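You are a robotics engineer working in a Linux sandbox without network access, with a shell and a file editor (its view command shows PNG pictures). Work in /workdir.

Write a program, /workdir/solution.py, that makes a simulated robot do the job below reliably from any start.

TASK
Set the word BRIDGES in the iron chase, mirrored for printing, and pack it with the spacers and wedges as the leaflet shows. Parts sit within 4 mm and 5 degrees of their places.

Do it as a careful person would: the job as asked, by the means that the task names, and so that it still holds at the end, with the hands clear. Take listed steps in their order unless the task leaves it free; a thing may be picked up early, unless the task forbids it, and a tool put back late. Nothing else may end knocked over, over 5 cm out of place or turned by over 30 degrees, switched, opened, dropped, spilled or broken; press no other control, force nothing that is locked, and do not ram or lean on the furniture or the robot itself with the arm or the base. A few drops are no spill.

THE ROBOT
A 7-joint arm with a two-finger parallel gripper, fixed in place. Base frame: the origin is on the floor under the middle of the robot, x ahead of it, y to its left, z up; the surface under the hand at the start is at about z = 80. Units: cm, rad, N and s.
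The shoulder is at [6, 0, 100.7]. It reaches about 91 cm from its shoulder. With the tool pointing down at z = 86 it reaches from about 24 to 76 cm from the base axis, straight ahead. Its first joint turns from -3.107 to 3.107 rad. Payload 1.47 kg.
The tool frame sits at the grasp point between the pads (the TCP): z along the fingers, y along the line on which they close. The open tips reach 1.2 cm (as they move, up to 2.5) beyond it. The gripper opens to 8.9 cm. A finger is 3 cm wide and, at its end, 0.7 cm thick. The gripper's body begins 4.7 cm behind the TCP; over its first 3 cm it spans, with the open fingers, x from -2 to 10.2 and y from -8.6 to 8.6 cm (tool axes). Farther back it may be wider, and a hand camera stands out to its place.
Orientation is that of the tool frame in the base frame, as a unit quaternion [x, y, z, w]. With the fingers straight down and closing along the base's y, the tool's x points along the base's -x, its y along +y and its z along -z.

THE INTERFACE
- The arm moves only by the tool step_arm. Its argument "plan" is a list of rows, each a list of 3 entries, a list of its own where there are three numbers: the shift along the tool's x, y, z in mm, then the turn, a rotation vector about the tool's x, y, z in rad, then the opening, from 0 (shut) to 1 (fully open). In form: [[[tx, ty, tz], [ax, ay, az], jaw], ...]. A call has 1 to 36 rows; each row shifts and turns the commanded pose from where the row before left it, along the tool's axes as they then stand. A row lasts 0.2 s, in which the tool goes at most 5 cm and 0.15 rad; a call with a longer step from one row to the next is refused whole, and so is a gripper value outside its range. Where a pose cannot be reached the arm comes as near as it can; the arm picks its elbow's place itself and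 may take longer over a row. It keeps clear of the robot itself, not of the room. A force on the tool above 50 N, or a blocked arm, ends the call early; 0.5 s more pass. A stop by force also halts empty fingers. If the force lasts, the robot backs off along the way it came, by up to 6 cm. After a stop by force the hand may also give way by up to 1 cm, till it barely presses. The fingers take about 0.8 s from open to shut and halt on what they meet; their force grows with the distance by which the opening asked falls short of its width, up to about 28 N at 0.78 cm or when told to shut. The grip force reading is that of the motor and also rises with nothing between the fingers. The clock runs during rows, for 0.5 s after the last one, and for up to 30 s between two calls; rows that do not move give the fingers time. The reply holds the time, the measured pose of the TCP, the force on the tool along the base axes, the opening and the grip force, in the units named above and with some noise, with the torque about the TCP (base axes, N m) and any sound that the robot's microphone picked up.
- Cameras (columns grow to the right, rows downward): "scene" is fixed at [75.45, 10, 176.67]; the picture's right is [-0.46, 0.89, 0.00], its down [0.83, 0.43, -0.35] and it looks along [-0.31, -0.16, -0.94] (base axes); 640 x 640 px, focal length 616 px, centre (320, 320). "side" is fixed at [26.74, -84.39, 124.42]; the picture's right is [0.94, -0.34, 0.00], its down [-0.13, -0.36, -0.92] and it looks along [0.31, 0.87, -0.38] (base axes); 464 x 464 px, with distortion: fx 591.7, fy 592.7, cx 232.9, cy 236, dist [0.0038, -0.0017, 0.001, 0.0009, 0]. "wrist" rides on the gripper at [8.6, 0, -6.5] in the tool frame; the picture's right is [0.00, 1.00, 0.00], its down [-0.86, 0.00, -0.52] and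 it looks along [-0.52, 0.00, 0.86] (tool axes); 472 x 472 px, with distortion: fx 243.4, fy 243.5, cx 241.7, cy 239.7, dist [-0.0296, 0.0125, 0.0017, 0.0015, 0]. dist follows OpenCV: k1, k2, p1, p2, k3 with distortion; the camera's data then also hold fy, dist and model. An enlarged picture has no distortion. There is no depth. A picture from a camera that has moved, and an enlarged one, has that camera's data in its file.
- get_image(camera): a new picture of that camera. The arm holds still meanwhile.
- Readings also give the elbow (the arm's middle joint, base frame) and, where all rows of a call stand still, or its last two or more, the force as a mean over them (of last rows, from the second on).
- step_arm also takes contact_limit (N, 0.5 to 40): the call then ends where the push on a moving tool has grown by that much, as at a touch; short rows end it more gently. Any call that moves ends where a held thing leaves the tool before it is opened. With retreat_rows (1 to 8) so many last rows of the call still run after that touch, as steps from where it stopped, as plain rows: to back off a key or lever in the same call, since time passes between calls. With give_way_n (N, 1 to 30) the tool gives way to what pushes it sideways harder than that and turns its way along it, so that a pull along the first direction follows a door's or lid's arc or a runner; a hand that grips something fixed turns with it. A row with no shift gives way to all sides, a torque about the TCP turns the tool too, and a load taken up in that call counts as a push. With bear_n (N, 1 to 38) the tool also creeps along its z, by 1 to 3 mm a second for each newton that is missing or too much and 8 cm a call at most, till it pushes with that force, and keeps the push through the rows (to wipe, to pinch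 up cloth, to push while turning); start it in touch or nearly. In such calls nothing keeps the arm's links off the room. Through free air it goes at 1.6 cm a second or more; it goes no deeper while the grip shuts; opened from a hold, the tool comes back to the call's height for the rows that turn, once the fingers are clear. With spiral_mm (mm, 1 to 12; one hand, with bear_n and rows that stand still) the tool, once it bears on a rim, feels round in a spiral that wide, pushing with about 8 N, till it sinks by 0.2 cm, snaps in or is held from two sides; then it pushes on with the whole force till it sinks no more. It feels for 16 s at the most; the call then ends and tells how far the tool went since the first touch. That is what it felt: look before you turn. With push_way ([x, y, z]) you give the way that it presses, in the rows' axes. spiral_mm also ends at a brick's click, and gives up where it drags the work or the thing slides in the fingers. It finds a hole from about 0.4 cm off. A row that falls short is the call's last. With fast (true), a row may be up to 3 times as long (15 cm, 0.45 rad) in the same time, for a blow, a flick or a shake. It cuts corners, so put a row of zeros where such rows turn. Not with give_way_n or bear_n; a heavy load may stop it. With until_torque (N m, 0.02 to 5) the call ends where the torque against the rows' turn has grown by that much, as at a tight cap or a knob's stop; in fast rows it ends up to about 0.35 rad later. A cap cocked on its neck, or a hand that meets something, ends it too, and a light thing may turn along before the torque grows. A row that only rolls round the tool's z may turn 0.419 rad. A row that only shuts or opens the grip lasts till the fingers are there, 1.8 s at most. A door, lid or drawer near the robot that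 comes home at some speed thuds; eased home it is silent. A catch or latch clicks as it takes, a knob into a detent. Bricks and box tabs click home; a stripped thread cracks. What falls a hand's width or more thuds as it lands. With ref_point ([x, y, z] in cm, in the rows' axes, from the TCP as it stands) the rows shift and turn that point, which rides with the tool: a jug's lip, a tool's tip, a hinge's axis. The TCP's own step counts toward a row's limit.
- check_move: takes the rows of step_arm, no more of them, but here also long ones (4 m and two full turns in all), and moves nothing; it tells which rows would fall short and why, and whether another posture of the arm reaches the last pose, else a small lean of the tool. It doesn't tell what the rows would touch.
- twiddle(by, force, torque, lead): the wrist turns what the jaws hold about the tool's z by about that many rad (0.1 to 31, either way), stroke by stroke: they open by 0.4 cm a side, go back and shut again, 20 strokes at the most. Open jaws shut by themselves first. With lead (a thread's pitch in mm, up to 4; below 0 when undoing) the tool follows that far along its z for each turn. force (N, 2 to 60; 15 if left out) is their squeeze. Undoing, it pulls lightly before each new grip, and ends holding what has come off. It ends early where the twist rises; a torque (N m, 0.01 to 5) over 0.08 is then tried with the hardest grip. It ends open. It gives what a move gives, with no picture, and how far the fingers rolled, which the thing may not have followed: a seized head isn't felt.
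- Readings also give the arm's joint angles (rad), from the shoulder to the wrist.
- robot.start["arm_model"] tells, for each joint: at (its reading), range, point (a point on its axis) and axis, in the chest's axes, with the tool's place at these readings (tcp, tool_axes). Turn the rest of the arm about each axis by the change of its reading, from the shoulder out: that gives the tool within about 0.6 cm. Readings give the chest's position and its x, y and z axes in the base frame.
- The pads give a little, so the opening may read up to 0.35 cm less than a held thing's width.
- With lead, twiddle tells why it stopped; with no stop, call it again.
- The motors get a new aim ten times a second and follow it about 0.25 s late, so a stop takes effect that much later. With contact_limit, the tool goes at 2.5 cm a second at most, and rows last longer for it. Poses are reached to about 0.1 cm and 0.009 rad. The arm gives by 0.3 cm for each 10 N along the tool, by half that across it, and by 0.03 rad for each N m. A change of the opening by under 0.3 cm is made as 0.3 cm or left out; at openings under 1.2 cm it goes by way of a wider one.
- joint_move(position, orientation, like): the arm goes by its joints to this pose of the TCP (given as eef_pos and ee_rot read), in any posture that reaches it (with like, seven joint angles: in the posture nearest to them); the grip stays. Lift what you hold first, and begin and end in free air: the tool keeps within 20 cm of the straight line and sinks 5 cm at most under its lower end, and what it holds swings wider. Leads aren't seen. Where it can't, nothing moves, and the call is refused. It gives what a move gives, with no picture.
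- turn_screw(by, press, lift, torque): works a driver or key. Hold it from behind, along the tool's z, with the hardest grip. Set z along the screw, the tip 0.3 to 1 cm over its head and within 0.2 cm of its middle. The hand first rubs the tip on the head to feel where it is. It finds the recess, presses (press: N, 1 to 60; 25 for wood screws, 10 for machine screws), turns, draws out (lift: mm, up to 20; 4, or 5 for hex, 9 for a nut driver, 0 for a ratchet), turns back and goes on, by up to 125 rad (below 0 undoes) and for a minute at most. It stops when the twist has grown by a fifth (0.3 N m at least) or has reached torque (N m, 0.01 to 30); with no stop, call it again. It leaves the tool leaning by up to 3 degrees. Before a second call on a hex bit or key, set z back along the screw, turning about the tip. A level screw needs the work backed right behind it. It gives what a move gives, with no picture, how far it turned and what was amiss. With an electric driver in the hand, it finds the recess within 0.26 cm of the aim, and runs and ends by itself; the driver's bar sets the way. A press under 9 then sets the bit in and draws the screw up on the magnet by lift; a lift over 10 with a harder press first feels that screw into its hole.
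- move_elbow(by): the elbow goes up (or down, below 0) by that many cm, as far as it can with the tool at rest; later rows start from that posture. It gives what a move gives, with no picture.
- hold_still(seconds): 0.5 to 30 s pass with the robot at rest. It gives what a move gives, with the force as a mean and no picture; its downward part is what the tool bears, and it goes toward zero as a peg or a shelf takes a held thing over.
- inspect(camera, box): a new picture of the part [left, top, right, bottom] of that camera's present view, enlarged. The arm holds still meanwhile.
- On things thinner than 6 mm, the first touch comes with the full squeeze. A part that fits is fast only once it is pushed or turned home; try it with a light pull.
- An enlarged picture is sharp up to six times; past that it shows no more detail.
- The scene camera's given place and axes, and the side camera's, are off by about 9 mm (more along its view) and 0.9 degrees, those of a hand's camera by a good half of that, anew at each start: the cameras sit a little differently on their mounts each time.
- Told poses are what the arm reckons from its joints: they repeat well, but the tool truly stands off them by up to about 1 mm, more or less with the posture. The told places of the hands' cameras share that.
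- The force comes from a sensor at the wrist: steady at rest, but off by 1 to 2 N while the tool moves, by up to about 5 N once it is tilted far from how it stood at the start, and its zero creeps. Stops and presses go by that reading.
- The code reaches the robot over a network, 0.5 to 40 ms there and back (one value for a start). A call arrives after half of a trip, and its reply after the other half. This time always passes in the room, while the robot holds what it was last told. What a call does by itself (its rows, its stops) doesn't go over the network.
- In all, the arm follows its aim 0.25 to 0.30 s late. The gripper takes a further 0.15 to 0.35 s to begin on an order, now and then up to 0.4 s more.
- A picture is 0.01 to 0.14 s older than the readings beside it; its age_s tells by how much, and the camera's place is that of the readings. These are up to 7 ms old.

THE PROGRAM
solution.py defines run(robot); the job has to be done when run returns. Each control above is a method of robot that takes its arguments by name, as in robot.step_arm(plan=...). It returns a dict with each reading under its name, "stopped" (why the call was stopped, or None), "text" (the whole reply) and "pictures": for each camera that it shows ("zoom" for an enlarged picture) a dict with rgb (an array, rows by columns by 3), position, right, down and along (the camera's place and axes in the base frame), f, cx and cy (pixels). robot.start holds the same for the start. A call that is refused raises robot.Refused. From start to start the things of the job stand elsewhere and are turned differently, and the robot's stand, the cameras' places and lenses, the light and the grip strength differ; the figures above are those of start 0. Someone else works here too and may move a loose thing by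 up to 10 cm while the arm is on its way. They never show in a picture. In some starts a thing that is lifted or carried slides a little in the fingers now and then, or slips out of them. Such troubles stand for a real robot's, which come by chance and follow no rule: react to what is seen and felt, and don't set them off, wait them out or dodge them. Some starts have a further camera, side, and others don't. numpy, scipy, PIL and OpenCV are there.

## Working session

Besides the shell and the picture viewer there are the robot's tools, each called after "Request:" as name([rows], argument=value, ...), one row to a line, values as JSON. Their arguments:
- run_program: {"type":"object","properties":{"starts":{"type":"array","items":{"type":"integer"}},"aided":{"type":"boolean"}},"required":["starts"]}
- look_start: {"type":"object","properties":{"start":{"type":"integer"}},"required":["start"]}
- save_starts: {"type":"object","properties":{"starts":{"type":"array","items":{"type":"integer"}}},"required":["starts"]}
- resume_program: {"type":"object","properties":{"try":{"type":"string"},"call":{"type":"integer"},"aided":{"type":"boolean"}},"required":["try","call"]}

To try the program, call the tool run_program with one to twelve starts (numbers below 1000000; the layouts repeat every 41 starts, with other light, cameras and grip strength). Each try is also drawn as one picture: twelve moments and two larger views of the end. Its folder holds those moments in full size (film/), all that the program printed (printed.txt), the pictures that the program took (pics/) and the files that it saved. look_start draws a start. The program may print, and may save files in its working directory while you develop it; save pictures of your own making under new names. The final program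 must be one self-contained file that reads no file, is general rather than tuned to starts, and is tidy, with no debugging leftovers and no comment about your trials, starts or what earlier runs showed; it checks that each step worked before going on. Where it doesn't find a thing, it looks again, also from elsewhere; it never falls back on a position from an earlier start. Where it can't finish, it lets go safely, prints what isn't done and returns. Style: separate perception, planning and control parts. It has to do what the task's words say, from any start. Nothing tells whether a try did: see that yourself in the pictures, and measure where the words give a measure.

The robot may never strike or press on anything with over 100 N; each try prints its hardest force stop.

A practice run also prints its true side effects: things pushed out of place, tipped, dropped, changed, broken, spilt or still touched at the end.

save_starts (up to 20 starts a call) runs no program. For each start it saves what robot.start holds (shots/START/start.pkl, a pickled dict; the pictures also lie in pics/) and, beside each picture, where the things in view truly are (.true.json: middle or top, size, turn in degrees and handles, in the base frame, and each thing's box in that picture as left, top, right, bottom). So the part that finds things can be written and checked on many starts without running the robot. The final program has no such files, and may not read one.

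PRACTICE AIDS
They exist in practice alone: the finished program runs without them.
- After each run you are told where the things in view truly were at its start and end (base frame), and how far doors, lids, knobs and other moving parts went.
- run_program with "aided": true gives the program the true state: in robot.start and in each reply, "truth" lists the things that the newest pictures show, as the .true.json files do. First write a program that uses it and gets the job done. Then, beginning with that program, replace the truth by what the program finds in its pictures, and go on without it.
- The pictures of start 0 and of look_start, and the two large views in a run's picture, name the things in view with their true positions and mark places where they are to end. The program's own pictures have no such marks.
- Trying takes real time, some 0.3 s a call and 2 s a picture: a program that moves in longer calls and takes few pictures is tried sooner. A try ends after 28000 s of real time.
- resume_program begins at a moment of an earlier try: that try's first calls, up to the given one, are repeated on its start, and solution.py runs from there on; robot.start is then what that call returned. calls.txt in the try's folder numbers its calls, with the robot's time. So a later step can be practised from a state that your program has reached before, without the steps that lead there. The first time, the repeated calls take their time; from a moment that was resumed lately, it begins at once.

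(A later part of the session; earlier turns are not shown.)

```bash
cd /workdir; cat src/planning.py
```

```text
from detect import *
# ======================================================================================
# Planning
# ======================================================================================

SHOULDER, LONGEST_REACH, WIDEST_HEADING = np.array([6.0, 0.0, 100.7]), 61.0, 2.6
JOINT = 0.02    # the gap that is aimed at between neighbours in the chase
ROLL = 0.52     # how far the hand rolls a lying spacer before it tips it over


@dataclass(eq=False)
class Slot:
    """A part's place in the chase and its way in, both in the chase's frame (x to the right, y away)."""
    name: str
    shape: Shape
    place: np.ndarray
    entry: tuple = (0, 0)       # where it is lowered, from its place
    dip: float = 0.5            # how far over the floor its lowest edge is while it slides
    slide: tuple = (0, 0, 0)    # the way in which it slides up to its neighbour
    overrun: float = 0.1        # how far beyond its place it may slide in feeling for that
    tilt: float = 0.0           # how far its leading end hangs down till then
    drop: float = 0.0           # how far over the floor it is let go

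    def error(self, part, chase):
        """How a part is shifted and turned from its place."""
        variants = [part, part.turned()] if part.shape.symmetric else [part]
        turns = [rotvec_of((inverse(chase.pose) @ v.pose)[:3, :3] @ self.place[:3, :3].T) for v in variants]
        return carry(inverse(chase.pose), part.centre) - self.shape.centre(self.place), min(turns, key=np.linalg.norm)

    def is_filled_by(self, part, chase):
        shift, turn = self.error(part, chase)
        return part.match > LIKELY and np.linalg.norm(shift) < 0.29 and np.linalg.norm(turn) < 0.065

    def is_near(self, part, chase):
        """Whether pushing, or pressing a wedge, will bring a part into its place."""
        shift, turn = self.error(part, chase)
        if self.shape.kind == 'wedge':
            return (np.abs(shift) < [0.27, 0.3, 0.8]).all() and np.linalg.norm(turn) < 0.15
        return (shift > [-1.3, -2.6, -0.3]).all() and (shift < 0.3).all() and (np.abs(turn) < [0.08, 0.08, 0.3]).all()

    def on_way_in(self, height, offset):
        """The part's pose at the entry, with its lowest edge at a height over the floor."""
        end = self.place[:3, 3] + np.array(self.slide) * self.shape.size[0] / 2
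        return shifted(turned_about(self.place, end, np.cross(Z, self.slide) * self.tilt), [*np.add(self.entry, offset), height])

    def allows(self, planned, hold):
        """Whether a hold is still close enough to the planned one to set the part with it."""
        change = inverse(planned) @ hold
        sideways = 1.5 if self.shape is LONG_SPACER else 0.5 if self.shape.kind == 'wedge' else 0.25
        return abs(change[0, 3]) < sideways and -0.5 < change[2, 3] < 0.2 and np.linalg.norm(rotvec_of(change[:3, :3])) < 0.1


def layout():
    """The slots in the leaflet's order.  The word runs from right to left, as its print is its mirror image."""
    right, far = np.array(CHASE_ROOM) / 2
    spacer, wedge = LONG_SPACER.size[1], LONG_WEDGE.size[1]
    row = far - spacer - LETTER_LENGTH / 2 - 2 * JOINT
    beside, endwise = {'entry': (-0.6, -1.2), 'slide': X}, {'dip': 0.45, 'slide': X, 'overrun': 0.3, 'tilt': 0.05}

    def place(x, y, yaw=0.0):
        return make_pose((x, y, CHASE_FLOOR), spin(Z * yaw))

    slots, edge = [Slot('far spacer', LONG_SPACER, place(0, far - spacer / 2 - JOINT), (-0.5, -1.8), **endwise)], right
    for letter in LETTERS:
        edge -= JOINT + letter.size[0]
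        slots.append(Slot(letter.name, letter, place(edge + letter.size[0] / 2, row), **beside))
    near = row - (LETTER_LENGTH + spacer) / 2 - JOINT
    return slots + [
        Slot('short spacer', SHORT_SPACER, place(edge - JOINT - spacer / 2, row, np.pi / 2), **beside),
        Slot('near spacer', LONG_SPACER, place(0, near), (-0.5, -1.3), drop=0.45, **endwise),
        Slot('long wedge', LONG_WEDGE, place(0, wedge / 2 - far + 3 * JOINT)),
        Slot('short wedge', SHORT_WEDGE, place(wedge / 2 - right + 4 * JOINT, row, np.pi / 2), (0, 0.45), 1.25, -Y, 0.15, 0.2)]


def assign(slots, scene):
    """For each slot the nearest part of its shape that no earlier slot has taken, or None."""
    free, chosen = list(scene.parts), {}
    for slot in slots:
        chosen[slot] = min((part for part in free if part.shape is slot.shape), default=None,
                           key=lambda part: np.linalg.norm(slot.error(part, scene.bench.chase)[0]))
        free = [part for part in free if part is not chosen[slot]]
    return chosen


def later_parts(slot, slots, scene):
    """The known parts for the slots after a slot, in their order."""
    parts = assign(slots, scene)
    return [parts[later] for later in slots[slots.index(slot) + 1:] if parts[later]]


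def stretch(tools):
    """How far the arm has to stretch for tool poses, less what it can."""
    fingers = tools[..., :3, 2]
    arm = tools[..., :3, 3] - 24.7 * fingers - SHOULDER
    along = (arm * fingers).sum(-1)
    return np.hypot(along, np.linalg.norm(arm - along[..., None] * fingers, axis=-1) - 7.6) - LONGEST_REACH


def strain(tools):
    """The stretch, but infinite where the wrist cannot roll so far."""
    fingers, side, place = tools[..., :3, 2], tools[..., :3, 0], tools[..., :3, 3]
    level = side[..., :2] + fingers[..., :2] * (side[..., 2] / (1 - fingers[..., 2] + 1e-9))[..., None]
    roll = wrap(np.arctan2(level[..., 1], level[..., 0]) - np.arctan2(place[..., 1], place[..., 0]))
    return np.where(np.abs(roll) < WIDEST_HEADING, stretch(tools), np.inf)


def lean_of(tools):
    return np.arccos(np.clip(-tools[..., 2, 2], -1, 1))


def routes(start, goal, body, obstacles, level):
    """Free ways between two stances, shortest first.  On a long way the body keeps over a level."""
    def via(stance, height, back):
        rise = max(height - body.placed(pose_of(stance)).lowest(), 0)
        return stance + np.r_[-np.clip(stance[0] - 38, 0, back), 0, rise, 0, 0, 0]

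    def margin(stance):
        return min(body.clearances(pose_of(stance), obstacles, 1.0)[0] - 0.05, 0.8)

    def free(a, b, least):
        tools = np.array([pose_of(s) for s in between(a, b, 1.2, 0.08)])
        return stretch(tools).max() < 1.5 and body.clearances(tools, obstacles, 1.0).min() > least

    first, last = margin(start), margin(goal)
    if np.linalg.norm((goal - start) * [1, 1, 0, 10, 10, 10]) < 6 and free(start, goal, min(first, last)):
        yield [goal]
    for rise, back in sorted(itertools.product((0, 2.5, 6, 12, 20, 27), (0, 6, 13, 22)), key=sum):
        a, b = via(start, level + rise, back), via(goal, level + rise, back)
        if free(start, a, first) and free(b, goal, last) and free(a, b, 0.75):
            yield [a, b, goal]


def viewpoints(point, way, distance, headings, mount, now, body, obstacles, blockers):
    """Stances from which the camera sees a point along about a way, the best first."""
    outward, tools, costs = unit([*point[:2], 0]), [], []
    for give, extra, heading, angle in itertools.product((0, 0.1, 0.2, 0.35, 0.55, 0.8), (0, 2, 5, 10, 16), headings,
                                                         (0.25, 0.42)):
        ray, upright = unit(unit(way) + give * outward), pointing(heading)
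        axes = swing(upright @ [-np.sin(angle), 0, np.cos(angle)], ray) @ upright
        tools.append(make_pose(point - (distance + extra) * ray - axes @ mount[:3, 3], axes))
        costs.append(6 * give + 0.15 * extra + 0.4 * abs(heading - now[3]) + lean_of(tools[-1]) + 3 * angle)
    tools, costs = np.array(tools), np.array(costs)
    usable = (strain(tools) < 0) & (np.hypot(*tools[:, :2, 3].T) > 28) & (lean_of(tools) < 0.9)
    for tool in tools[usable][np.argsort(costs[usable])]:
        if body.clearances(tool, obstacles, 2)[0] > 1.5 and not blockers.hide(carry(tool, mount[:3, 3]), point[None])[0]:
            yield stance_of(tool)


@dataclass
class Grip:
    frame: np.ndarray       # the pose in which the part is taken to be, from where it lies
    hold: np.ndarray        # the tool's pose in that frame
    width: float
    opening: float
    merit: float = 0.0


def workable(part, pose, holds, width, merits, scene, skew=0.0):
    """Those of the holds, all of one width, that the hand can take on a part that is taken to be at a pose."""
    tools = pose @ holds
    keep = (strain(tools) < 0) & (lean_of(tools) < 1.1)
    holds, tools, merits = holds[keep], tools[keep], merits[keep]
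    frame, obstacles, grips = inverse(part.pose) @ pose, scene.obstacles(part) + part.boxes, []
    above = tools + make_pose(1.5 * way_out(tools)) - np.eye(4)
    pinching = finger_boxes(width).clearances(tools, scene.obstacles(part), 0.45)
    body = (palm_boxes(width + 1.2 + 3 * skew) + wrist_boxes()).clearances(tools, obstacles, 1.5)
    for play in (0.6, 0.3):
        opening = width + 2 * play + 3 * skew
        room = np.min([pinching, *(finger_boxes(opening).clearances(t, obstacles, 0.45) for t in (tools, above))], 0)
        total = merits + 5 * np.minimum(room, play) + body - lean_of(tools) - 0.3 * np.maximum(strain(tools) + 3, 0)
        grips += [Grip(frame, holds[i], width, opening, total[i]) for i in np.flatnonzero((room > 0.1) & (body > 0.4))]
    return grips


def setting_grips(part, slot, scene):
    """Grips with which a part goes straight into its slot, the best first.

    The fingertips stay over the chase's wall.  Beside a neighbour, the part juts out of the fingers towards it.
    """
    turn, shape = slot.place[:3, :3].T, part.shape
    across, along = np.abs(turn.T @ np.ptp(np.reshape(shape.handle, (3, 2)), axis=1))[:2]
    if shape.kind == 'wedge':
        options = [(Y, along, 0, 2.6)] + [(X, across, 0, 2.6)] * (shape is SHORT_WEDGE)
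    elif shape is LONG_SPACER:
        options = [(Y, along, offset, 0.9) for offset in (0, -2, 2, -4, 4)]
    else:
        options = [(Y, along, across / 2 - 0.25 - FINGER_HALF_WIDTH, 1.15 if shape.kind == 'letter' else 1.08)]
    grips = []
    for (closing, width, offset, height), sign in itertools.product(options, (1, -1)):
        hold = hold_at(turn @ [offset, 0, height], sign * turn @ closing, -Z, width)
        tool = scene.bench.chase.pose @ slot.place @ hold
        room = (palm_boxes(width + 0.5) + wrist_boxes()).clearances(tool, scene.obstacles(part), 1)[0]
        if room > 0.5 and strain(tool) < 0:
            for pose in [part.pose, part.turned().pose][:1 + shape.symmetric]:
                roll = abs(stance_of(pose @ hold)[3] - stance_of(tool)[3])
                grips += workable(part, pose, hold[None], width, np.array([room - 0.25 * abs(offset) - 0.1 * roll]), scene)
    return sorted(grips, key=lambda grip: -grip.merit)


def loose_grips(part, scene, skew=np.zeros(3)):
    """All grips on a part where it lies: across any pair of faces, leaning along the pads by any angle.

    With a skew (a rotation vector) the pads are not parallel to the faces.
    """
    span, pose = np.reshape(part.shape.handle, (3, 2)), turned_about(part.pose, part.centre, skew)
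    middle, sizes, grips = span.mean(1), np.ptp(span, axis=1), []
    for axis in range(2 if part.shape.kind != 'spacer' else 3):
        closing, width = np.eye(3)[axis], sizes[axis]
        if width > WIDEST_GAP - 2 or abs(part.pose[2, axis]) > 0.75:
            continue
        face = grid(*[0 if i == axis else np.arange(0.05, size, 0.1) - size / 2 for i, size in enumerate(sizes)])
        offsets = np.arange(-3, 4) * max(0.4, (sizes.max() / 2 - 3) / 3)
        holds, merits, sink = [], [], width / 2 * abs(pose[2, axis] - part.pose[2, axis])
        for fingers in spin(closing * np.radians(np.arange(0, 360, 7.5))[:, None]) @ (Y if axis == 2 else -Z):
            if part.pose[2, :3] @ fingers < -0.45:
                side = np.cross(closing, fingers)
                for offset in offsets:
                    covered = (face @ fingers)[np.abs(face @ side - offset) < FINGER_HALF_WIDTH]
                    for depth in covered.min() + np.arange(0.25, 2.3, 0.25) if len(covered) else ():
                        area = 0.01 * (covered < depth).sum()
                        if area > 0.25:
                            tip = middle + offset * side + (depth + sink) * fingers
                            holds += [hold_at(tip, sign * closing, fingers, width) for sign in (1, -1)]
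                            scant = area < 0.5 or depth - covered.min() < 0.4
                            merits += [1.5 * np.log(min(area, 2.5)) - 0.25 * abs(offset) - 30 * scant] * 2
        holds, merits = np.reshape(holds, (-1, 4, 4)), np.array(merits)
        clear = finger_boxes(width + 0.1).clearances(holds, part.shape.boxes, 0.1) > 0
        grips += workable(part, pose, holds[clear], width, merits[clear], scene, np.linalg.norm(skew))
    return sorted(grips, key=lambda grip: -grip.merit)


def attitudes_for(part):
    """The attitudes in which to put a part down, each with its worth: upright, on a side, or as it lies."""
    up = part.pose[2, :3]
    resting = np.eye(3)[np.argmax(np.abs(up))] * np.sign(up[np.argmax(np.abs(up))])
    ups = [(Z, 20)] + [(-Z, 20)] * (part.shape.kind == 'spacer')
    if resting[2] < -0.5:
        ups += [(way, 10) for way in (X, -X, Y, -Y)]
    elif resting[2] < 0.5:
        ups.append((resting, 0))
    return [(swing(way, Z) if way[2] > -0.5 else spin(X * np.pi), worth) for way, worth in ups]


def grounded(shape, attitude):
    """The pose in which a shape in an attitude stands over the origin."""
    pose = make_pose(rotation=attitude)
    return shifted(pose, -Z * shape.boxes.placed(pose).lowest() - shape.centre(pose) * [1, 1, 0])


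def landings(part, grips):
    """Grips, each with a pose over the origin in which it can let the part go on a level top, the best first."""
    shape, found, cache = part.shape, [], {}
    steepest = 0.18 if min(shape.size[:2]) < 0.6 * shape.size[2] else 0.31
    for grip in grips:
        key = (*np.round(grip.hold[:3, 1], 2), grip.opening)
        if key not in cache:
            poses, worths = [], []
            for (attitude, worth), slant in itertools.product(attitudes_for(part), (0, 0.09, -0.09, 0.17, -0.17, 0.3, -0.3)):
                if abs(slant) < steepest and (shape.radius < 3 or not slant or abs(grip.hold[0, 1]) > 0.9):
                    poses.append(grounded(shape, attitude @ spin(slant * grip.hold[:3, 1])))
                    worths.append(worth - 6 * abs(slant))
            corners = [boxes.corners().reshape(-1, 3) for boxes in (
                finger_boxes(grip.width) + finger_boxes(grip.opening), palm_boxes(grip.opening) + wrist_boxes())]
            cache[key] = np.array(poses), np.array(worths), corners
        poses, worths, corners = cache[key]
        tools = poses @ grip.hold
        fingers, body = ((points @ tools[:, 2, :3].T).min(0) + tools[:, 2, 3] for points in corners)
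        totals = grip.merit + worths + 5 * np.minimum(fingers, 0.4) + np.minimum(body, 1.2) - lean_of(tools)
        found += [(totals[i], grip, poses[i]) for i in np.flatnonzero((fingers > 0.12) & (body > 0.4) & (lean_of(tools) < 1.15))]
    return [(grip, pose) for _, grip, pose in sorted(found, key=lambda row: -row[0])]


def rests(part, grip, landing, scene):
    """Poses like the landing on free spots of the board, or of the table just before it, the best first."""
    board = scene.bench.board
    spots = np.concatenate([grid(np.arange(-30, 31, 2.5), np.arange(-7, 8, 2), BOARD.size[2]),
                            grid(np.arange(-28, 29, 4), -14.5, 0)])
    turns = spin(Z * np.arange(12)[:, None] * np.pi / 6)
    poses = (board.pose @ make_pose(spots[:, None], turns) @ landing).reshape(-1, 4, 4)
    corners = part.shape.boxes.placed(inverse(board.pose) @ poses).corners().reshape(len(poses), -1, 3)
    on_board = corners[..., 2].min(1) > BOARD.size[2] / 2
    borne = np.where(on_board, (np.abs(corners[..., :2]) < np.array(BOARD.size[:2]) / 2 - 0.3).all(axis=(1, 2)),
                     corners[..., 1].min(1) > -17.5)
    tools = poses @ grip.hold
    upright = make_pose(poses[:, :3, 3] + 3.5 * Z, pointing(0))
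    keep = borne & (strain(tools) < -1) & (strain(upright) < -3)
    poses, tools, on_board = poses[keep], tools[keep], on_board[keep]
    obstacles = scene.obstacles(part)
    footprint = Boxes.spanning(np.c_[np.transpose([f(part.shape.boxes.placed(landing).corners(), axis=(0, 1))
                                                   for f in (np.min, np.max)])])
    room = footprint.clearances(poses @ inverse(landing) @ make_pose(0.01 * Z), boxes_of(
        scene.others(part) + [scene.bench.chase]) + scene.clutter + scene.bench.leaflet.boxes.grown(4), 4.0)
    wrists = tools[:, :3, 3] - 24.7 * tools[:, :3, 2]
    costs = (0.03 * np.linalg.norm(poses[:, :2, 3] - part.centre[:2], axis=1) - room + 1.5 * ~on_board
             + 0.1 * np.abs(np.hypot(*wrists[:, :2].T) - 52) + 0.2 * np.abs(wrap(np.arctan2(tools[:, 1, 0], tools[:, 0, 0]))))
    hand = hand_boxes(grip.opening)
    for i in [i for i in np.argsort(costs) if room[i] > 1.6][:300]:
        littered = not on_board[i] and (part.shape.boxes.placed(poses[i]).distances(scene.litter) < 2).sum() > 20
        gaps = hand.placed(tools[i]).gaps(obstacles, 1)
        if not littered and gaps[:6].min() > 0.1 and gaps[6:].min() > 0.35:
            yield poses[i]


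def staging_grips(part, scene):
    """Grips with which a part can be put down on a free spot, upright if possible, the best first.

    A small part that the hand cannot take squarely may be taken askew: leaning outwards, or turned.
    """
    outwards = unit(np.cross(part.centre, Z))
    skews = sorted((lean * outwards + turn * Z for lean in (0, 0.14, 0.27, 0.4) for turn in (0, 0.25, -0.25)), key=np.linalg.norm)
    for skew in skews if part.shape.radius < 3 else skews[:1]:
        tried = []
        for grip, landing in landings(part, loose_grips(part, scene, skew)):
            tool = landing @ grip.hold
            if len(tried) < 25 and not any(np.allclose(tool[:3, :3], other, atol=0.05) for other in tried):
                tried.append(tool[:3, :3])
                if next(rests(part, grip, landing, scene), None) is not None:
                    yield grip


def rolling_grips(part, scene):
    """Grips on the upper third of a long spacer that lies on its side, the best first."""
    if part.shape is not LONG_SPACER or abs(part.pose[2, 1]) < 0.9:
        return []
    up, width = Y * np.sign(part.pose[2, 1]), LONG_SPACER.size[2]
    offsets, signs = grid(np.arange(-4, 5, 2), [1, -1], 0).T[:2]
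    holds = [hold_at(offset * X + width / 2 * Z + 0.15 * up, sign * Z, -up, width) for offset, sign in zip(offsets, signs)]
    return sorted(workable(part, part.pose, np.array(holds), width, -0.25 * np.abs(offsets), scene), key=lambda grip: -grip.merit)


def rolled_landings(part):
    """Poses over the origin in which a spacer that lay on its side stands on one edge, rolled either way."""
    flat = swing(Y * np.sign(part.pose[2, 1]), Z)
    return [grounded(part.shape, spin(X * roll) @ flat) for roll in (ROLL, -ROLL)]


def hindrances(part, loose, scene):
    """Those of the loose parts that keep the hand from a part, or the part from being slid free; the likeliest first."""
    def frees(gone):
        cleared = replace(scene, parts=[other for other in scene.parts if other not in gone])
        return loose_grips(part, cleared) or (drag_plan(part, cleared) and not drag_plan(part, scene))

    gaps = {other: other.boxes.gaps(part.boxes, 7).min() for other in loose if other is not part}
    near = sorted((other for other in gaps if gaps[other] < 7), key=gaps.get)
    return [other for other in near if frees([other])] or (near if near and frees(near) else [])


def drag_plan(part, scene):
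    """A pose of the shut fingers on a part's top, and the shift that slides the part furthest into the open; or None."""
    obstacles = scene.obstacles(part)
    beside = obstacles[obstacles.tops() > part.boxes.lowest() + 0.4]
    angles = np.arange(16) * np.pi / 8
    shifts = np.concatenate([np.c_[np.cos(angles), np.sin(angles), 0 * angles] * length for length in (0.7, 1.5, 3)])
    steps = part.pose + make_pose(np.linspace(0, 1, 5)[:, None, None] * shifts) - np.eye(4)
    rooms = part.shape.boxes.clearances(steps, beside, 3).reshape(5, -1)
    middle = Boxes.spanning(np.clip(part.shape.handle, -2.5, 4))
    gains = middle.clearances(steps[-1], beside, 3) - middle.clearances(part.pose, beside, 3)
    merits = np.where((rooms.min(0) > min(rooms[0, 0], 0.2) - 0.1) & (gains > 0.3), gains, -np.inf)
    merits -= 0.05 * np.linalg.norm(part.centre + shifts - scene.bench.board.centre, axis=1)
    top, across = np.r_[part.centre[:2], part.boxes.tops().max()], unit(np.cross(Z, part.pose[:3, 0] + 1e-3 * Y))
    offsets = grid([0, -1, 1, -2.5, 2.5], [0, -0.5, 0.5], 0) * [min(part.shape.radius / 3, 1), 1, 0]
    for offset, sign in itertools.product(offsets, (1, -1)):
        tool = hold_at(top + offset[0] * np.cross(across, Z) + offset[1] * across, sign * across, -Z, 0)
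        if np.isfinite(merits.max()) and strain(tool) < 0 and hand_boxes(0).clearances(tool, obstacles, 1)[0] > 0.1:
            return tool, shifts[np.argmax(merits)]
    return None


def squared(tool, planned):
    """A tool pose moved to where it is wanted, with the planned fingers' direction."""
    return make_pose(tool[:3, 3], swing(tool[:3, 2], planned[:3, 2]) @ tool[:3, :3])


def pinched(part, tool, grip):
    """A part's pose once the pads have squared and centred it."""
    pose = part.pose @ grip.frame
    handle = carry(pose, np.reshape(part.shape.handle, (3, 2)).mean(1))
    pose = turned_about(pose, handle, rotvec_of(swing(pose[:3, :3] @ grip.hold[:3, 1], tool[:3, 1])))
    return shifted(pose, tool[:3, 1] * (tool[:3, 1] @ (tool[:3, 3] - handle)))


def settled(part, roll=np.zeros(3)):
    """A part's pose once it has rolled over its lowest edge and sunk onto its nearest face."""
    corners = part.boxes.corners().reshape(-1, 3)
    pivot = corners[np.argmin(corners[:, 2])]
    pose = turned_about(part.pose, pivot, roll)
    axis = np.argmax(np.abs(pose[2, :3]))
    pose = turned_about(pose, pivot, rotvec_of(swing(pose[:3, axis] * np.sign(pose[2, axis]), Z)))
    return righted(Thing(part.shape, pose)).pose


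def fingertip_poses(point, chase):
    """The two poses of the shut fingers, tips at a point, in which their flat backs face the chase's long sides."""
    return [hold_at(point, sign * chase.pose[:3, 1], -Z, 0) for sign in (1, -1)]


def push_plan(part, slot, scene):
    """How the shut fingertips push a part up to its place, first away from the robot, then to the right.

    Returns their first spot, the way, the distance to the part and the distance from there; None if they don't fit.
    """
    chase = scene.bench.chase
    shift = slot.error(part, chase)[0]
    way = X if shift[1] > -0.15 and shift[0] < -0.15 and part.shape is not LONG_SPACER else Y
    corners = part.shape.boxes.placed(inverse(chase.pose) @ part.pose).corners().reshape(-1, 3)
    middle = corners.mean(0)
    face = middle + way * ((corners - middle) @ way).min()
    low = part.shape is LONG_SPACER and face[1] > 0
    height = CHASE_FLOOR + (0.4 if low else 1.2)
    thickness = FINGER_HALF_WIDTH if way is X else 1.3 if low or part.shape.kind == 'letter' else 0.8
    run_up, distance = 0.5, (slot.shape.boxes.placed(slot.place).corners() @ way).min() - face @ way
    for aside in (0, 0.5, 1.05, -0.5, -1.05):
        spots = face * [1, 1, 0] + height * Z + aside * np.cross(Z, way) - thickness * way
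        spots = carry(chase.pose, spots + np.outer([-run_up, distance - 0.35], way))
        tools = np.array([fingertip_poses(spot, chase)[0] for spot in spots])
        if finger_boxes(0).clearances(tools, scene.obstacles(part), 1).min() > 0.05:
            return spots[0], chase.pose[:3, :3] @ way, run_up, distance
    return None
```

```bash
cd /workdir; cat src/arm.py src/job.py
```

```text
from planning import *
# ======================================================================================
# Control
# ======================================================================================

TABLE = 80.0    # the height of the table top, roughly


class Arm:
    """Turns stances into rows and keeps track of where the arm was sent and where it is."""

    def __init__(self, robot):
        self.robot = robot
        self.read(robot.start)
        self.opening = self.gap
        azimuth = np.arctan2(self.tool[1, 3], self.tool[0, 3])
        self.aim = stance_of(self.tool, azimuth - robot.start['joint angles'][6])

    def read(self, reply):
        self.tool = make_pose(reply['eef_pos'], Rotation.from_quat(reply['ee_rot']).as_matrix())
        self.gap, self.force = reply['finger_gap'], np.array(reply['force'])
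        self.reply = reply

    def rows(self, stances):
        poses = [pose_of(s) for s in [self.aim, *stances]]
        steps = [inverse(a) @ b for a, b in zip(poses, poses[1:])]
        jaw = float(np.clip(self.opening / WIDEST_GAP, 0, 1))
        return [[(10 * s[:3, 3]).tolist(), rotvec_of(s[:3, :3]).tolist(), jaw] for s in steps]

    def spread(self, way, step, turn):
        """Stances along a way, with a rest at each of its corners."""
        return [s for a, b in zip([self.aim, *way], way) for s in between(a, b, step, turn) + [b]]

    def can_follow(self, way):
        stances = [s for a, b in zip([self.aim, *way], way) for s in between(a, b, 20, 0.6)]
        return not self.robot.check_move(plan=self.rows(stances)).get('would fall short')

    def follow(self, way, step=4.0, turn=0.14, limit=None, bear=None):
        """Goes through the stances of a way, up to a contact limit or bearing down.  Returns whether it got to the end."""
        stances = self.spread(way, step, turn)
        forces = {name: force for name, force in (('contact_limit', limit), ('bear_n', bear)) if force}
        for first in range(0, len(stances), 36):
            batch = stances[first:first + 36]
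            self.read(self.robot.step_arm(plan=self.rows(batch), **forces))
            if self.reply['stopped']:
                self.aim = self.stop_point([self.aim, *batch])
                return False
            self.aim = batch[-1]
            error = stance_of(self.tool, self.aim[3]) - self.aim
            self.aim = self.aim + error * (1 if np.linalg.norm(error[:3]) > 0.3 else 0.3)
        return True

    def stop_point(self, stances):
        """Where on its way the commanded pose was left by a stop."""
        way = np.array([s for a, b in zip(stances, stances[1:]) for s in between(a, b, 0.02, 0.002)])
        here = stance_of(self.tool, way[np.argmin(np.linalg.norm(way[:, :3] - self.tool[:3, 3], axis=1)), 3])
        misses = np.linalg.norm((way - here) * [1, 1, 1, 10, 10, 10], axis=1)
        return way[np.argmin(misses)] if misses.min() < 0.4 else here

    @property
    def wound_up(self):
        """Whether the shoulder has drifted far round from the way to the hand, or the wrist has flipped over."""
        joints = self.reply['joint angles']
        return abs(joints[0] - np.arctan2(self.tool[1, 3], self.tool[0, 3])) > 1.3 or joints[5] < 0

    def unwind(self, stance):
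        """Goes by the joints to a stance, with the elbow straight over the way to the hand.  Returns whether it could."""
        tool, azimuth = pose_of(stance), float(np.arctan2(stance[1], stance[0]))
        try:
            self.read(self.robot.joint_move(position=tool[:3, 3].tolist(),
                                            orientation=Rotation.from_matrix(tool[:3, :3]).as_quat().tolist(),
                                            like=[azimuth, 0.0, 0.0, 1.5, 0.0, 1.5, azimuth - float(stance[3])]))
        except self.robot.Refused:
            return False
        self.aim = stance_of(self.tool, stance[3])
        return True

    def set_gap(self, gap):
        self.opening = gap
        self.read(self.robot.step_arm(plan=self.rows([self.aim])))
        return self.gap

    def picture(self, camera, box):
        return self.robot.inspect(camera=camera, box=[int(round(b)) for b in box])['pictures']['zoom']
from control import *
# ======================================================================================
# The job
# ======================================================================================

TRIES = 16      # for each slot


class Compositor:
    """Sets the parts one after another and checks each."""

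    def __init__(self, robot):
        self.arm, self.scene, self.slots = Arm(robot), Scene(), layout()
        self.mover = Mover(self.arm, self.scene)
        self.scout = Scout(self.mover)
        self.handler = Handler(self.mover, self.scout)
        self.nudges = 0     # since a part was last set in

    def open_slots(self):
        """The slots that are not filled as they should be, in their order, each with its part or None."""
        if not self.scene.bench:
            return dict.fromkeys(self.slots)
        return {slot: part for slot, part in assign(self.slots, self.scene).items()
                if part is None or not slot.is_filled_by(part, self.scene.bench.chase)}

    def work(self):
        self.mover.get_ready()
        self.scout.find_bench()
        self.scout.survey_all()
        tries = dict.fromkeys(self.slots, 0)
        while self.open_slots() and max(tries.values()) < TRIES:
            slot, part = next(iter(self.open_slots().items()))
            tries[slot] += 1
            try:
                if self.arm.wound_up:
                    self.mover.unwind()
                self.advance(slot, part)
            except Setback as setback:
                self.recover(setback)

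    def advance(self, slot, part):
        """Takes the next step towards filling a slot."""
        scene, handler = self.scene, self.handler
        if part is None:
            return self.scout.survey_all()
        views = self.examine(part)
        if part.shape is not slot.shape or slot.is_filled_by(part, scene.bench.chase):
            return
        strays = [other for other in later_parts(slot, self.slots, scene) if scene.in_chase(other, 1.5)]
        if self.nudges < 3 and slot.is_near(part, scene.bench.chase) and handler.snug(part, slot):
            self.nudges += 1
        elif strays:
            return self.set_aside(strays[-1], self.examine(strays[-1]), slot)
        elif handler.pick(part, setting_grips(part, slot, scene), views):
            handler.set_in(slot)
            handler.snug(part, slot)
            self.nudges = 0
        else:
            return self.set_aside(part, views, slot)
        self.scout.check_forme(self.slots)

    def examine(self, part):
        return self.scout.examine(part, [slot.shape for slot in self.open_slots()])

    def set_aside(self, part, views, slot):
        """Puts a part on a free spot, upright if it can be; failing that, makes room round it."""
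        scene, handler = self.scene, self.handler
        if handler.pick(part, rolling_grips(part, scene), views):
            return handler.roll_over()
        if handler.pick(part, staging_grips(part, scene), views):
            return handler.put_down()
        for other in hindrances(part, later_parts(slot, self.slots, scene), scene):
            if handler.pick(other, staging_grips(other, scene), views):
                return handler.put_down()
        handler.drag(part)

    def recover(self, setback):
        """Frees the hand after a setback and looks again for the thing that is in doubt."""
        print(f'Looking again: {setback}.')
        doubted, chase = setback.doubted, self.scene.bench.chase
        try:
            self.handler.free_hand()
            if doubted is None:
                self.mover.unwind()
            elif doubted is not chase:
                self.scout.search_round(doubted.centre)
            if doubted and self.scene.in_chase(doubted, 8):
                self.scout.check_forme(self.slots)
        except Setback as second:
            print(f'That failed too: {second}.')

    def withdraw(self):
        """Puts down what is still held and takes the hand clear."""
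        try:
            if self.mover.part:
                self.handler.free_hand()
            self.mover.travel(np.array([42, 0, TABLE + 28, self.arm.aim[3], 0, 0]))
        except Setback as setback:
            print(f'While withdrawing, {setback}.')


def run(robot):
    compositor = Compositor(robot)
    try:
        compositor.work()
    except Exception as trouble:
        print(f'Giving up: {trouble}.')
    compositor.withdraw()
    undone = ', '.join(slot.name for slot in compositor.open_slots())
    print(f'Not in place: {undone}.' if undone else 'BRIDGES is set and packed.')
```

```bash
cd /workdir; cat src/control.py
```

```text
from arm import *
class Setback(Exception):
    """A step did not work; the job goes on after a new look at the thing that is in doubt."""

    def __init__(self, reason, doubted=None):
        super().__init__(reason)
        self.doubted = doubted


class Mover:
    """Takes the hand, and the part in it, round the things of the scene."""

    def __init__(self, arm, scene):
        self.arm, self.scene = arm, scene
        self.part = self.grip = None

    def body(self):
        hand = hand_boxes(self.arm.gap)
        return hand + self.part.shape.boxes.placed(inverse(self.grip.hold)) if self.part else hand

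    def follow(self, way, **how):
        """Returns whether the way was free; a part that is no longer in the fingers is a setback."""
        arrived = self.arm.follow(way, **how)
        if self.part:
            self.part.pose = self.arm.tool @ inverse(self.grip.hold)
            if not arrived:
                self.arm.set_gap(0)
            if self.arm.gap < self.grip.width - 0.45:
                lost, self.part = self.part, None
                self.scene.parts.remove(lost)
                raise Setback(f'the {lost.shape.name} slipped out', lost)
        return arrived

    def go(self, tool, **how):
        return self.follow([stance_of(tool, self.arm.aim[3])], **how)

    def ease_to(self, tool, limit):
        """Goes to a pose unless it touches something; after a touch it tries once more, slowly."""
        return any(self.go(tool, step=step, limit=limit) for step in (0.3, 0.08))

    def shift(self, by, **how):
        return self.follow([self.arm.aim + np.r_[by, 0, 0, 0]], **how)

    def rise(self, height):
        """Goes up along the pads."""
        way = way_out(self.arm.tool)
        return self.shift(way * height / way[2], step=1.2)

    def feel(self, way, distance, limit, beyond=0.5):
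        """Goes along a way till a touch that is expected after a distance.  Returns how far it went."""
        start = self.arm.tool[:3, 3]

        def left():
            return distance - way @ (self.arm.tool[:3, 3] - start)

        if distance > 0.7:
            self.shift(way * (distance - 0.5), step=0.25, limit=limit + 2)
        for _ in range(3):
            if self.shift(way * (left() + beyond), step=0.06, limit=limit) or left() < 0.22:
                break
        return distance - left()

    def travel(self, goal, then=()):
        """Goes to a stance by a free route, if there is one from whose end the stances in then are in reach."""
        bench = self.scene.bench
        level = (bench.chase.pose[2, 3] if bench else TABLE) + (3.3 if self.part else 5)
        ways = routes(self.arm.aim, goal, self.body(), self.scene.obstacles(self.part), level)
        for way in itertools.islice(ways, 3):
            if self.arm.can_follow([*way, *then]):
                if not self.follow(way, step=3.0 if self.part else 4.5):
                    raise Setback(f'the arm was stopped: {self.arm.reply["stopped"]}')
                return True
        return False

    def unwind(self):
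        """Takes the arm's plain posture, high over the near part of the table."""
        hub = np.array([40, 0, TABLE + 36, 0, 0, 0])
        for lean, heading in itertools.product((0, 0.5, 1), (0, self.arm.aim[3])):
            if self.travel(hub + [0, 0, 0, heading, 0, -lean]) and self.arm.unwind(hub):
                return

    def get_ready(self):
        """Shuts the fingers, which frees the camera's view, and goes up to the plain posture."""
        self.arm.opening = 0
        self.shift(Z * max(TABLE + 34 - self.arm.aim[2], 0))
        self.unwind()


class Scout:
    """Takes the wrist camera about and has the scene brought up to date."""

    def __init__(self, mover):
        self.mover, self.arm, self.scene = mover, mover.arm, mover.scene
        self.lens = Lens(self.arm.robot.start['pictures']['wrist'], self.arm.tool)
        self.chance = np.random.default_rng(0)

    def snap(self, point, radius):
        """A view of the surroundings of a point from where the hand is."""
        local = carry(inverse(self.arm.tool @ self.lens.mount), point)
        half = np.clip(radius / local[2] * self.lens.focal, 45, self.lens.size.min() / 2)
        middle = np.clip(local[:2] / local[2] * self.lens.focal + self.lens.centre, half, self.lens.size - half)
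        return View(self.arm.picture('wrist', [*(middle - half), *(middle + half)]), self.arm.tool, self.arm.gap, self.lens)

    def aim_at(self, point, way, distance, headings=None, over=None):
        """Brings the camera to where it sees a point along about a way, with the hand over a height."""
        if headings is None:
            headings = [self.arm.aim[3], *np.radians([-135, -90, -45, 0, 45, 90, 135])]
        obstacles = self.scene.obstacles()
        if over:
            obstacles += Boxes.spanning((-100, 200, -150, 150, 0, over - 1.5))
        stances = viewpoints(point, way, distance, headings, self.lens.mount, self.arm.aim, self.mover.body(), obstacles,
                             self.scene.blockers_at(point))
        return any(self.mover.travel(stance) for stance in itertools.islice(stances, 0, 24, 4))

    def look(self, point, ways, distance, radius, **how):
        return [self.snap(point, radius) for way in ways if self.aim_at(point, way, distance, **how)]

    def find_bench(self):
        """Finds the board, the chase and the leaflet from high up, and fits the camera's place on the hand."""
        self.scene.clutter = Boxes.spanning((25, 200, -150, 150, 0, TABLE + 24))
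        views = []
        for x, ys in ((58, (-22, 0, 22)), (48, (40, 0, -40)), (68, (-30, 0, 30))):
            for y in ys:
                views += self.look(np.array([x, y, TABLE]), [-Z], 42, np.inf, headings=[0.0], over=TABLE + 30)
            bench = find_bench(views, TABLE) if views else None
            if bench and min(thing.match for thing in vars(bench).values()) > LIKELY:
                break
        else:
            raise Setback('the board with the chase was not found')
        self.scene.bench, self.scene.clutter, middle = bench, Boxes(), bench.chase.centre
        for heading, way, distance in ((90, (0.1, 0, -1), 30), (90, (0.2, -0.55, -1), 21), (90, (0.1, 0.25, -1), 21),
                                       (0, (0.5, 0, -1), 22), (0, (0.05, 0, -1), 22), (-90, (0.1, -0.25, -1), 21),
                                       (-90, (0.2, 0.55, -1), 21), (-90, (0.1, 0, -1), 30)):
            views += self.look(middle, [way], distance, 13.5, headings=[np.radians(heading)], over=bench.table + 8)
        calibrate(bench, views)
        if bench.chase.match < LIKELY:
            raise Setback('the chase could not be measured')

    def survey(self, middle, half_size, spacing, distance):
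        """Looks an area over for the parts that are not known; while none is, also for other things that stand tall."""
        scene, views, wide = self.scene, [], []
        xs, ys = (np.linspace(-half, half, int(np.ceil(2 * half / spacing - 0.4)) + 1) for half in half_size)
        headings, over = ([0.0], 29) if distance > 30 else (None, 10)
        for k, y in enumerate(ys if self.arm.aim[1] < middle[1] else ys[::-1]):
            for x in xs[::-1 if k % 2 else 1]:
                point = np.array([middle[0] + x, middle[1] + y, scene.bench.chase.pose[2, 3]])
                if self.aim_at(point, -Z, distance, headings, scene.bench.table + over):
                    views.append(self.snap(point, 0.55 * distance))
                    wide += [] if scene.parts else [self.snap(point, np.inf)]
        if views:
            for part in [part for part in scene.parts if not scene.in_chase(part)]:
                scene.confirm(part, views)
            plan = Plan(views, middle, np.array(half_size) + 0.3 * distance, scene.bench.table, scene.bench.leaflet.solid)
            found, litter = find_parts(without(PARTS, scene.parts), views, plan, scene.bench, scene.parts)
            scene.parts += found
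            if wide:
                scene.litter, scene.clutter = litter, find_clutter(wide, scene.bench, scene.parts)

    def survey_all(self):
        shift = self.chance.uniform(-4, 4, 3) if self.scene.parts else 0
        self.survey(self.scene.bench.chase.centre + shift, (14, 40), 15, 38)

    def search_round(self, point):
        self.survey(point + self.chance.uniform(-1.5, 1.5, 3), (8, 8), 9, 27)

    def close_views(self, part):
        """Views of a part from either side; a letter that is not upright is seen from before and behind."""
        out = unit(part.centre * [1, 1, 0])
        side = 0.4 * np.cross(Z, out)
        ways = [0.35 * out + side - Z, 0.1 * out - side - Z]
        if part.shape.kind == 'letter' and part.pose[2, 2] < 0.5:
            face = unit(part.pose[:3, 2 if part.pose[2, 2] > -0.5 else 0] * [1, 1, 0])
            ways = [0.8 * face - Z, -0.8 * face - Z, 0.4 * np.cross(Z, face) - Z]
        return self.look(part.centre, ways, 17 + part.shape.radius, 5.5 + 0.7 * part.shape.radius)

    def examine(self, part, open_shapes):
        """Looks closely at a part and its neighbours.  It may turn out to be another of the open shapes, or gone."""
        scene, views = self.scene, self.close_views(part)
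        if not views:
            raise Setback(f'there is no view of the {part.shape.name}')
        best = recognise(part, [shape for shape in open_shapes if shape.kind == 'letter'], views, scene)
        if best.match < LIKELY:
            scene.parts.remove(part)
            raise Setback(f'the {part.shape.name} is not where it was', part)
        for other in scene.others(part):
            if other.shape is best.shape is not part.shape:
                other.shape = part.shape
        part.adopt(best)
        for other in scene.others(part):
            if other.boxes.gaps(part.boxes, 4).min() < 4 and not scene.in_chase(other):
                scene.confirm(other, views)
        return views

    def check_forme(self, slots):
        """Looks at the chase and at all that is in it, and into the slots of parts that are not known."""
        scene, bench, side = self.scene, self.scene.bench, np.sign(self.arm.aim[3])
        ways = [(0.5, -0.25 * side, -1), (0.03, 0.25 * side, -1)]
        views = self.look(bench.chase.centre + 1.5 * Z, ways, 21, 14)
        if not scene.refit_chase(views):
            wide = self.look(bench.chase.centre, ways, 38, np.inf, over=bench.table + 29)
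            found = find_chase(wide, bench.board) if wide else None
            if not found or found.match < LIKELY:
                raise Setback('the chase is not to be seen')
            scene.move_chase(Thing(CHASE, shifted(found.pose, Z * (bench.chase.pose[2, 3] - found.pose[2, 3]))))
            views = self.look(bench.chase.centre + 1.5 * Z, ways, 21, 14)
            scene.refit_chase(views)
        for part in [part for part in scene.parts if scene.in_chase(part, 1)]:
            scene.confirm(part, views)
        for slot in slots:
            if slot.shape in without(PARTS, scene.parts):
                guess = track(Thing(slot.shape, bench.chase.pose @ slot.place), views, scene.blockers(), bench, 1)
                scene.parts += choose([guess], [slot.shape], scene.parts, bench, 0.5)

    def check_hold(self):
        """Looks at the part in the fingers and at what lies under it.  Returns the view."""
        part, grip = self.mover.part, self.mover.grip
        view = self.snap(part.centre, np.inf if part.shape.radius > 3 or self.scene.in_chase(part, 3) else 6)
        part.adopt(fit_held(part, view, self.arm.gap))
        grip.hold = inverse(part.pose) @ self.arm.tool
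        return view


class Handler:
    """Takes, puts, turns over and pushes the parts."""

    def __init__(self, mover, scout):
        self.mover, self.scout, self.arm, self.scene = mover, scout, mover.arm, mover.scene

    def pick(self, part, grips, views):
        """Lifts a part with the first of the grips that the arm can reach.  Returns False if there is none."""
        mover, arm, name = self.mover, self.arm, part.shape.name
        for grip in itertools.islice(grips, 6):
            tool = part.pose @ grip.frame @ grip.hold
            back = way_out(tool) * (3 + np.ptp(part.boxes.corners()[..., 2]) / 4)
            if mover.travel(stance_of(shifted(tool, back)), [stance_of(tool)]):
                break
        else:
            return False
        arm.set_gap(grip.opening)
        view, blockers = self.scout.snap(part.centre, 4 + part.shape.radius), self.scene.blockers(part)
        part.adopt(track(part, [*views, view], blockers, self.scene.bench))
        if judge(Thing(part.shape, part.pose), [view], blockers, 0.1).match < DOUBTFUL:
            self.scene.parts.remove(part)
            raise Setback(f'the {name} is no longer there', part)
        wanted = part.pose @ grip.frame @ grip.hold
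        if np.linalg.norm((wanted - tool)[:3, 3]) < 0.5:
            tool = squared(wanted, tool)
        mover.go(shifted(tool, back))
        if not mover.ease_to(tool, 4):
            raise Setback(f'the fingers met something beside the {name}', part)
        if not -0.45 < arm.set_gap(0) - grip.width < max(0.3, grip.opening - grip.width - 0.9):
            arm.set_gap(grip.opening)
            raise Setback(f'the fingers did not close on the {name} as they should', part)
        mover.part, mover.grip = part, replace(grip, hold=inverse(pinched(part, arm.tool, grip)) @ arm.tool)
        mover.shift(3 * Z, step=1.0)
        return True

    def let_go(self, play):
        self.mover.part = None
        self.arm.set_gap(max(self.arm.gap, self.mover.grip.width) + play)
        self.mover.rise(3.2)

    def touch_down(self, landings):
        """Takes the part in the fingers to a free spot and lowers it in one of the landings.  Returns whether it could."""
        mover, part, grip = self.mover, self.mover.part, self.mover.grip
        poses = (pose for landing in landings for pose in itertools.islice(rests(part, grip, landing, self.scene), 0, 24, 6))
        for pose in itertools.islice(poses, 16):
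            if mover.travel(stance_of(shifted(pose @ grip.hold, 2.5 * Z)), [stance_of(pose @ grip.hold)]):
                mover.feel(-Z, 2.5, 2)
                return True
        return False

    def put_down(self):
        """Puts the part in the fingers on a free spot, or else on what is under it."""
        part = self.mover.part
        self.scout.check_hold()
        if not self.touch_down(landing for _, landing in landings(part, [self.mover.grip])):
            self.mover.feel(-Z, part.boxes.lowest() - self.scene.bench.table, 2)
        part.pose = settled(part)
        self.let_go(1.2)

    def roll_over(self):
        """Sets the lying spacer in the fingers on one edge and tips it upright with the upper finger."""
        mover, part = self.mover, self.mover.part
        mover.grip.opening = mover.grip.width + 0.3
        if not self.touch_down(rolled_landings(part)):
            return self.put_down()
        way = -unit(self.arm.tool[:3, 2] * [1, 1, 0])
        mover.part = None
        self.arm.set_gap(mover.grip.opening)
        mover.follow([self.arm.aim + np.r_[way * ahead + Z * up, 0, 0, 0] for ahead, up in ((0.5, 0.28), (1.5, 0.4))], step=0.1)
        mover.shift(2.5 * Z, step=0.5)
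        part.pose = settled(part, np.cross(Z, way) * (np.pi / 2 - ROLL))

    def free_hand(self):
        self.mover.rise(3)
        if self.mover.part:
            self.put_down()

    def set_in(self, slot):
        """Takes the part in the fingers into the chase, up against its neighbour, and lets it go."""
        mover, part, grip, chase = self.mover, self.mover.part, self.mover.grip, self.scene.bench.chase

        def tool_at(height, offset=(0, 0)):
            return chase.pose @ slot.on_way_in(height, offset) @ grip.hold

        if not mover.travel(stance_of(tool_at(3.0))):
            raise Setback(f'there is no way to the place of the {slot.name}')
        planned = grip.hold
        if not self.scene.refit_chase([self.scout.check_hold()], part):
            raise Setback('the chase is not where it was', chase)
        if not slot.allows(planned, grip.hold):
            raise Setback(f'the {slot.name} has slid in the fingers')
        across = np.cross(Z, slot.slide)[:2] if np.any(slot.slide) else Y[:2]
        for offset in (0, 0.2, -0.2):
            mover.go(tool_at(3.0, offset * across))
            if mover.ease_to(tool_at(slot.dip, offset * across), 2.5):
                break
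            mover.shift(Z * 0.8)
        else:
            raise Setback(f'something is in the way of the {slot.name}', chase)
        if np.any(slot.slide):
            way = chase.pose[:3, :3] @ slot.slide
            mover.feel(way, -np.dot(slot.entry, slot.slide[:2]), 1.3, slot.overrun)
            if slot.tilt:
                end = part.pose[:3, 3] + way * slot.shape.size[0] / 2
                level = turned_about(pose_of(self.arm.aim), end, np.cross(way, Z) * slot.tilt)
                mover.go(level, step=0.1, turn=0.01, limit=3)
                mover.shift(-0.1 * way, step=0.05, limit=2)
        if not slot.drop:
            mover.feel(-Z, part.pose[2, 3] - chase.pose[2, 3] - CHASE_FLOOR, 2)
        part.pose = shifted(part.pose, -Z * slot.drop)
        self.let_go(0.5)

    def fingertips_over(self, tools, height):
        """Brings the shut fingers over one of some poses, and returns that one."""
        self.arm.set_gap(0)
        for tool in sorted(tools, key=lambda tool: abs(stance_of(tool)[3] - self.arm.aim[3])):
            if self.mover.travel(stance_of(shifted(tool, height * Z))):
                return tool
        raise Setback('there is no way for the fingertips')

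    def snug(self, part, slot):
        """Presses a wedge down, or pushes another part up to its place.  Returns False if the fingers don't fit."""
        mover, chase = self.mover, self.scene.bench.chase
        if slot.shape.kind == 'wedge':
            proud = max(slot.error(part, chase)[0][2], 0)
            self.fingertips_over(fingertip_poses(carry(part.pose, Z * part.shape.size[2]), chase), 1)
            part.pose = shifted(part.pose, -Z * np.clip(mover.feel(-Z, 1 + proud, 6) - 1, 0, proud))
            mover.rise(2.5)
            return True
        plan = push_plan(part, slot, self.scene)
        if plan:
            spot, way, run_up, distance = plan
            if not mover.ease_to(self.fingertips_over(fingertip_poses(spot, chase), 2.2), 3):
                raise Setback(f'the fingers met something beside the {part.shape.name}', chase)
            gone = mover.feel(way, run_up + distance, 1.2, 0.35)
            part.pose = shifted(part.pose, way * np.clip(gone - run_up, 0, max(distance, 0)))
            mover.follow([self.arm.aim + np.r_[-0.5 * way + Z * rise, 0, 0, 0] for rise in (0, 2.5)], step=1.2)
        return bool(plan)

    def drag(self, part):
        """Slides a part that cannot be gripped into the open, with the fingertips bearing on its top."""
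        plan = drag_plan(part, self.scene)
        if not plan:
            self.scene.parts.remove(part)
            raise Setback(f'the {part.shape.name} cannot be taken', part)
        tool, shift = plan
        self.fingertips_over([tool], 1.5)
        self.mover.feel(-Z, 1.5, 2, 1.5)
        self.mover.shift(shift, step=0.12, bear=3)
        self.mover.rise(3)
        part.pose = shifted(part.pose, shift)
```

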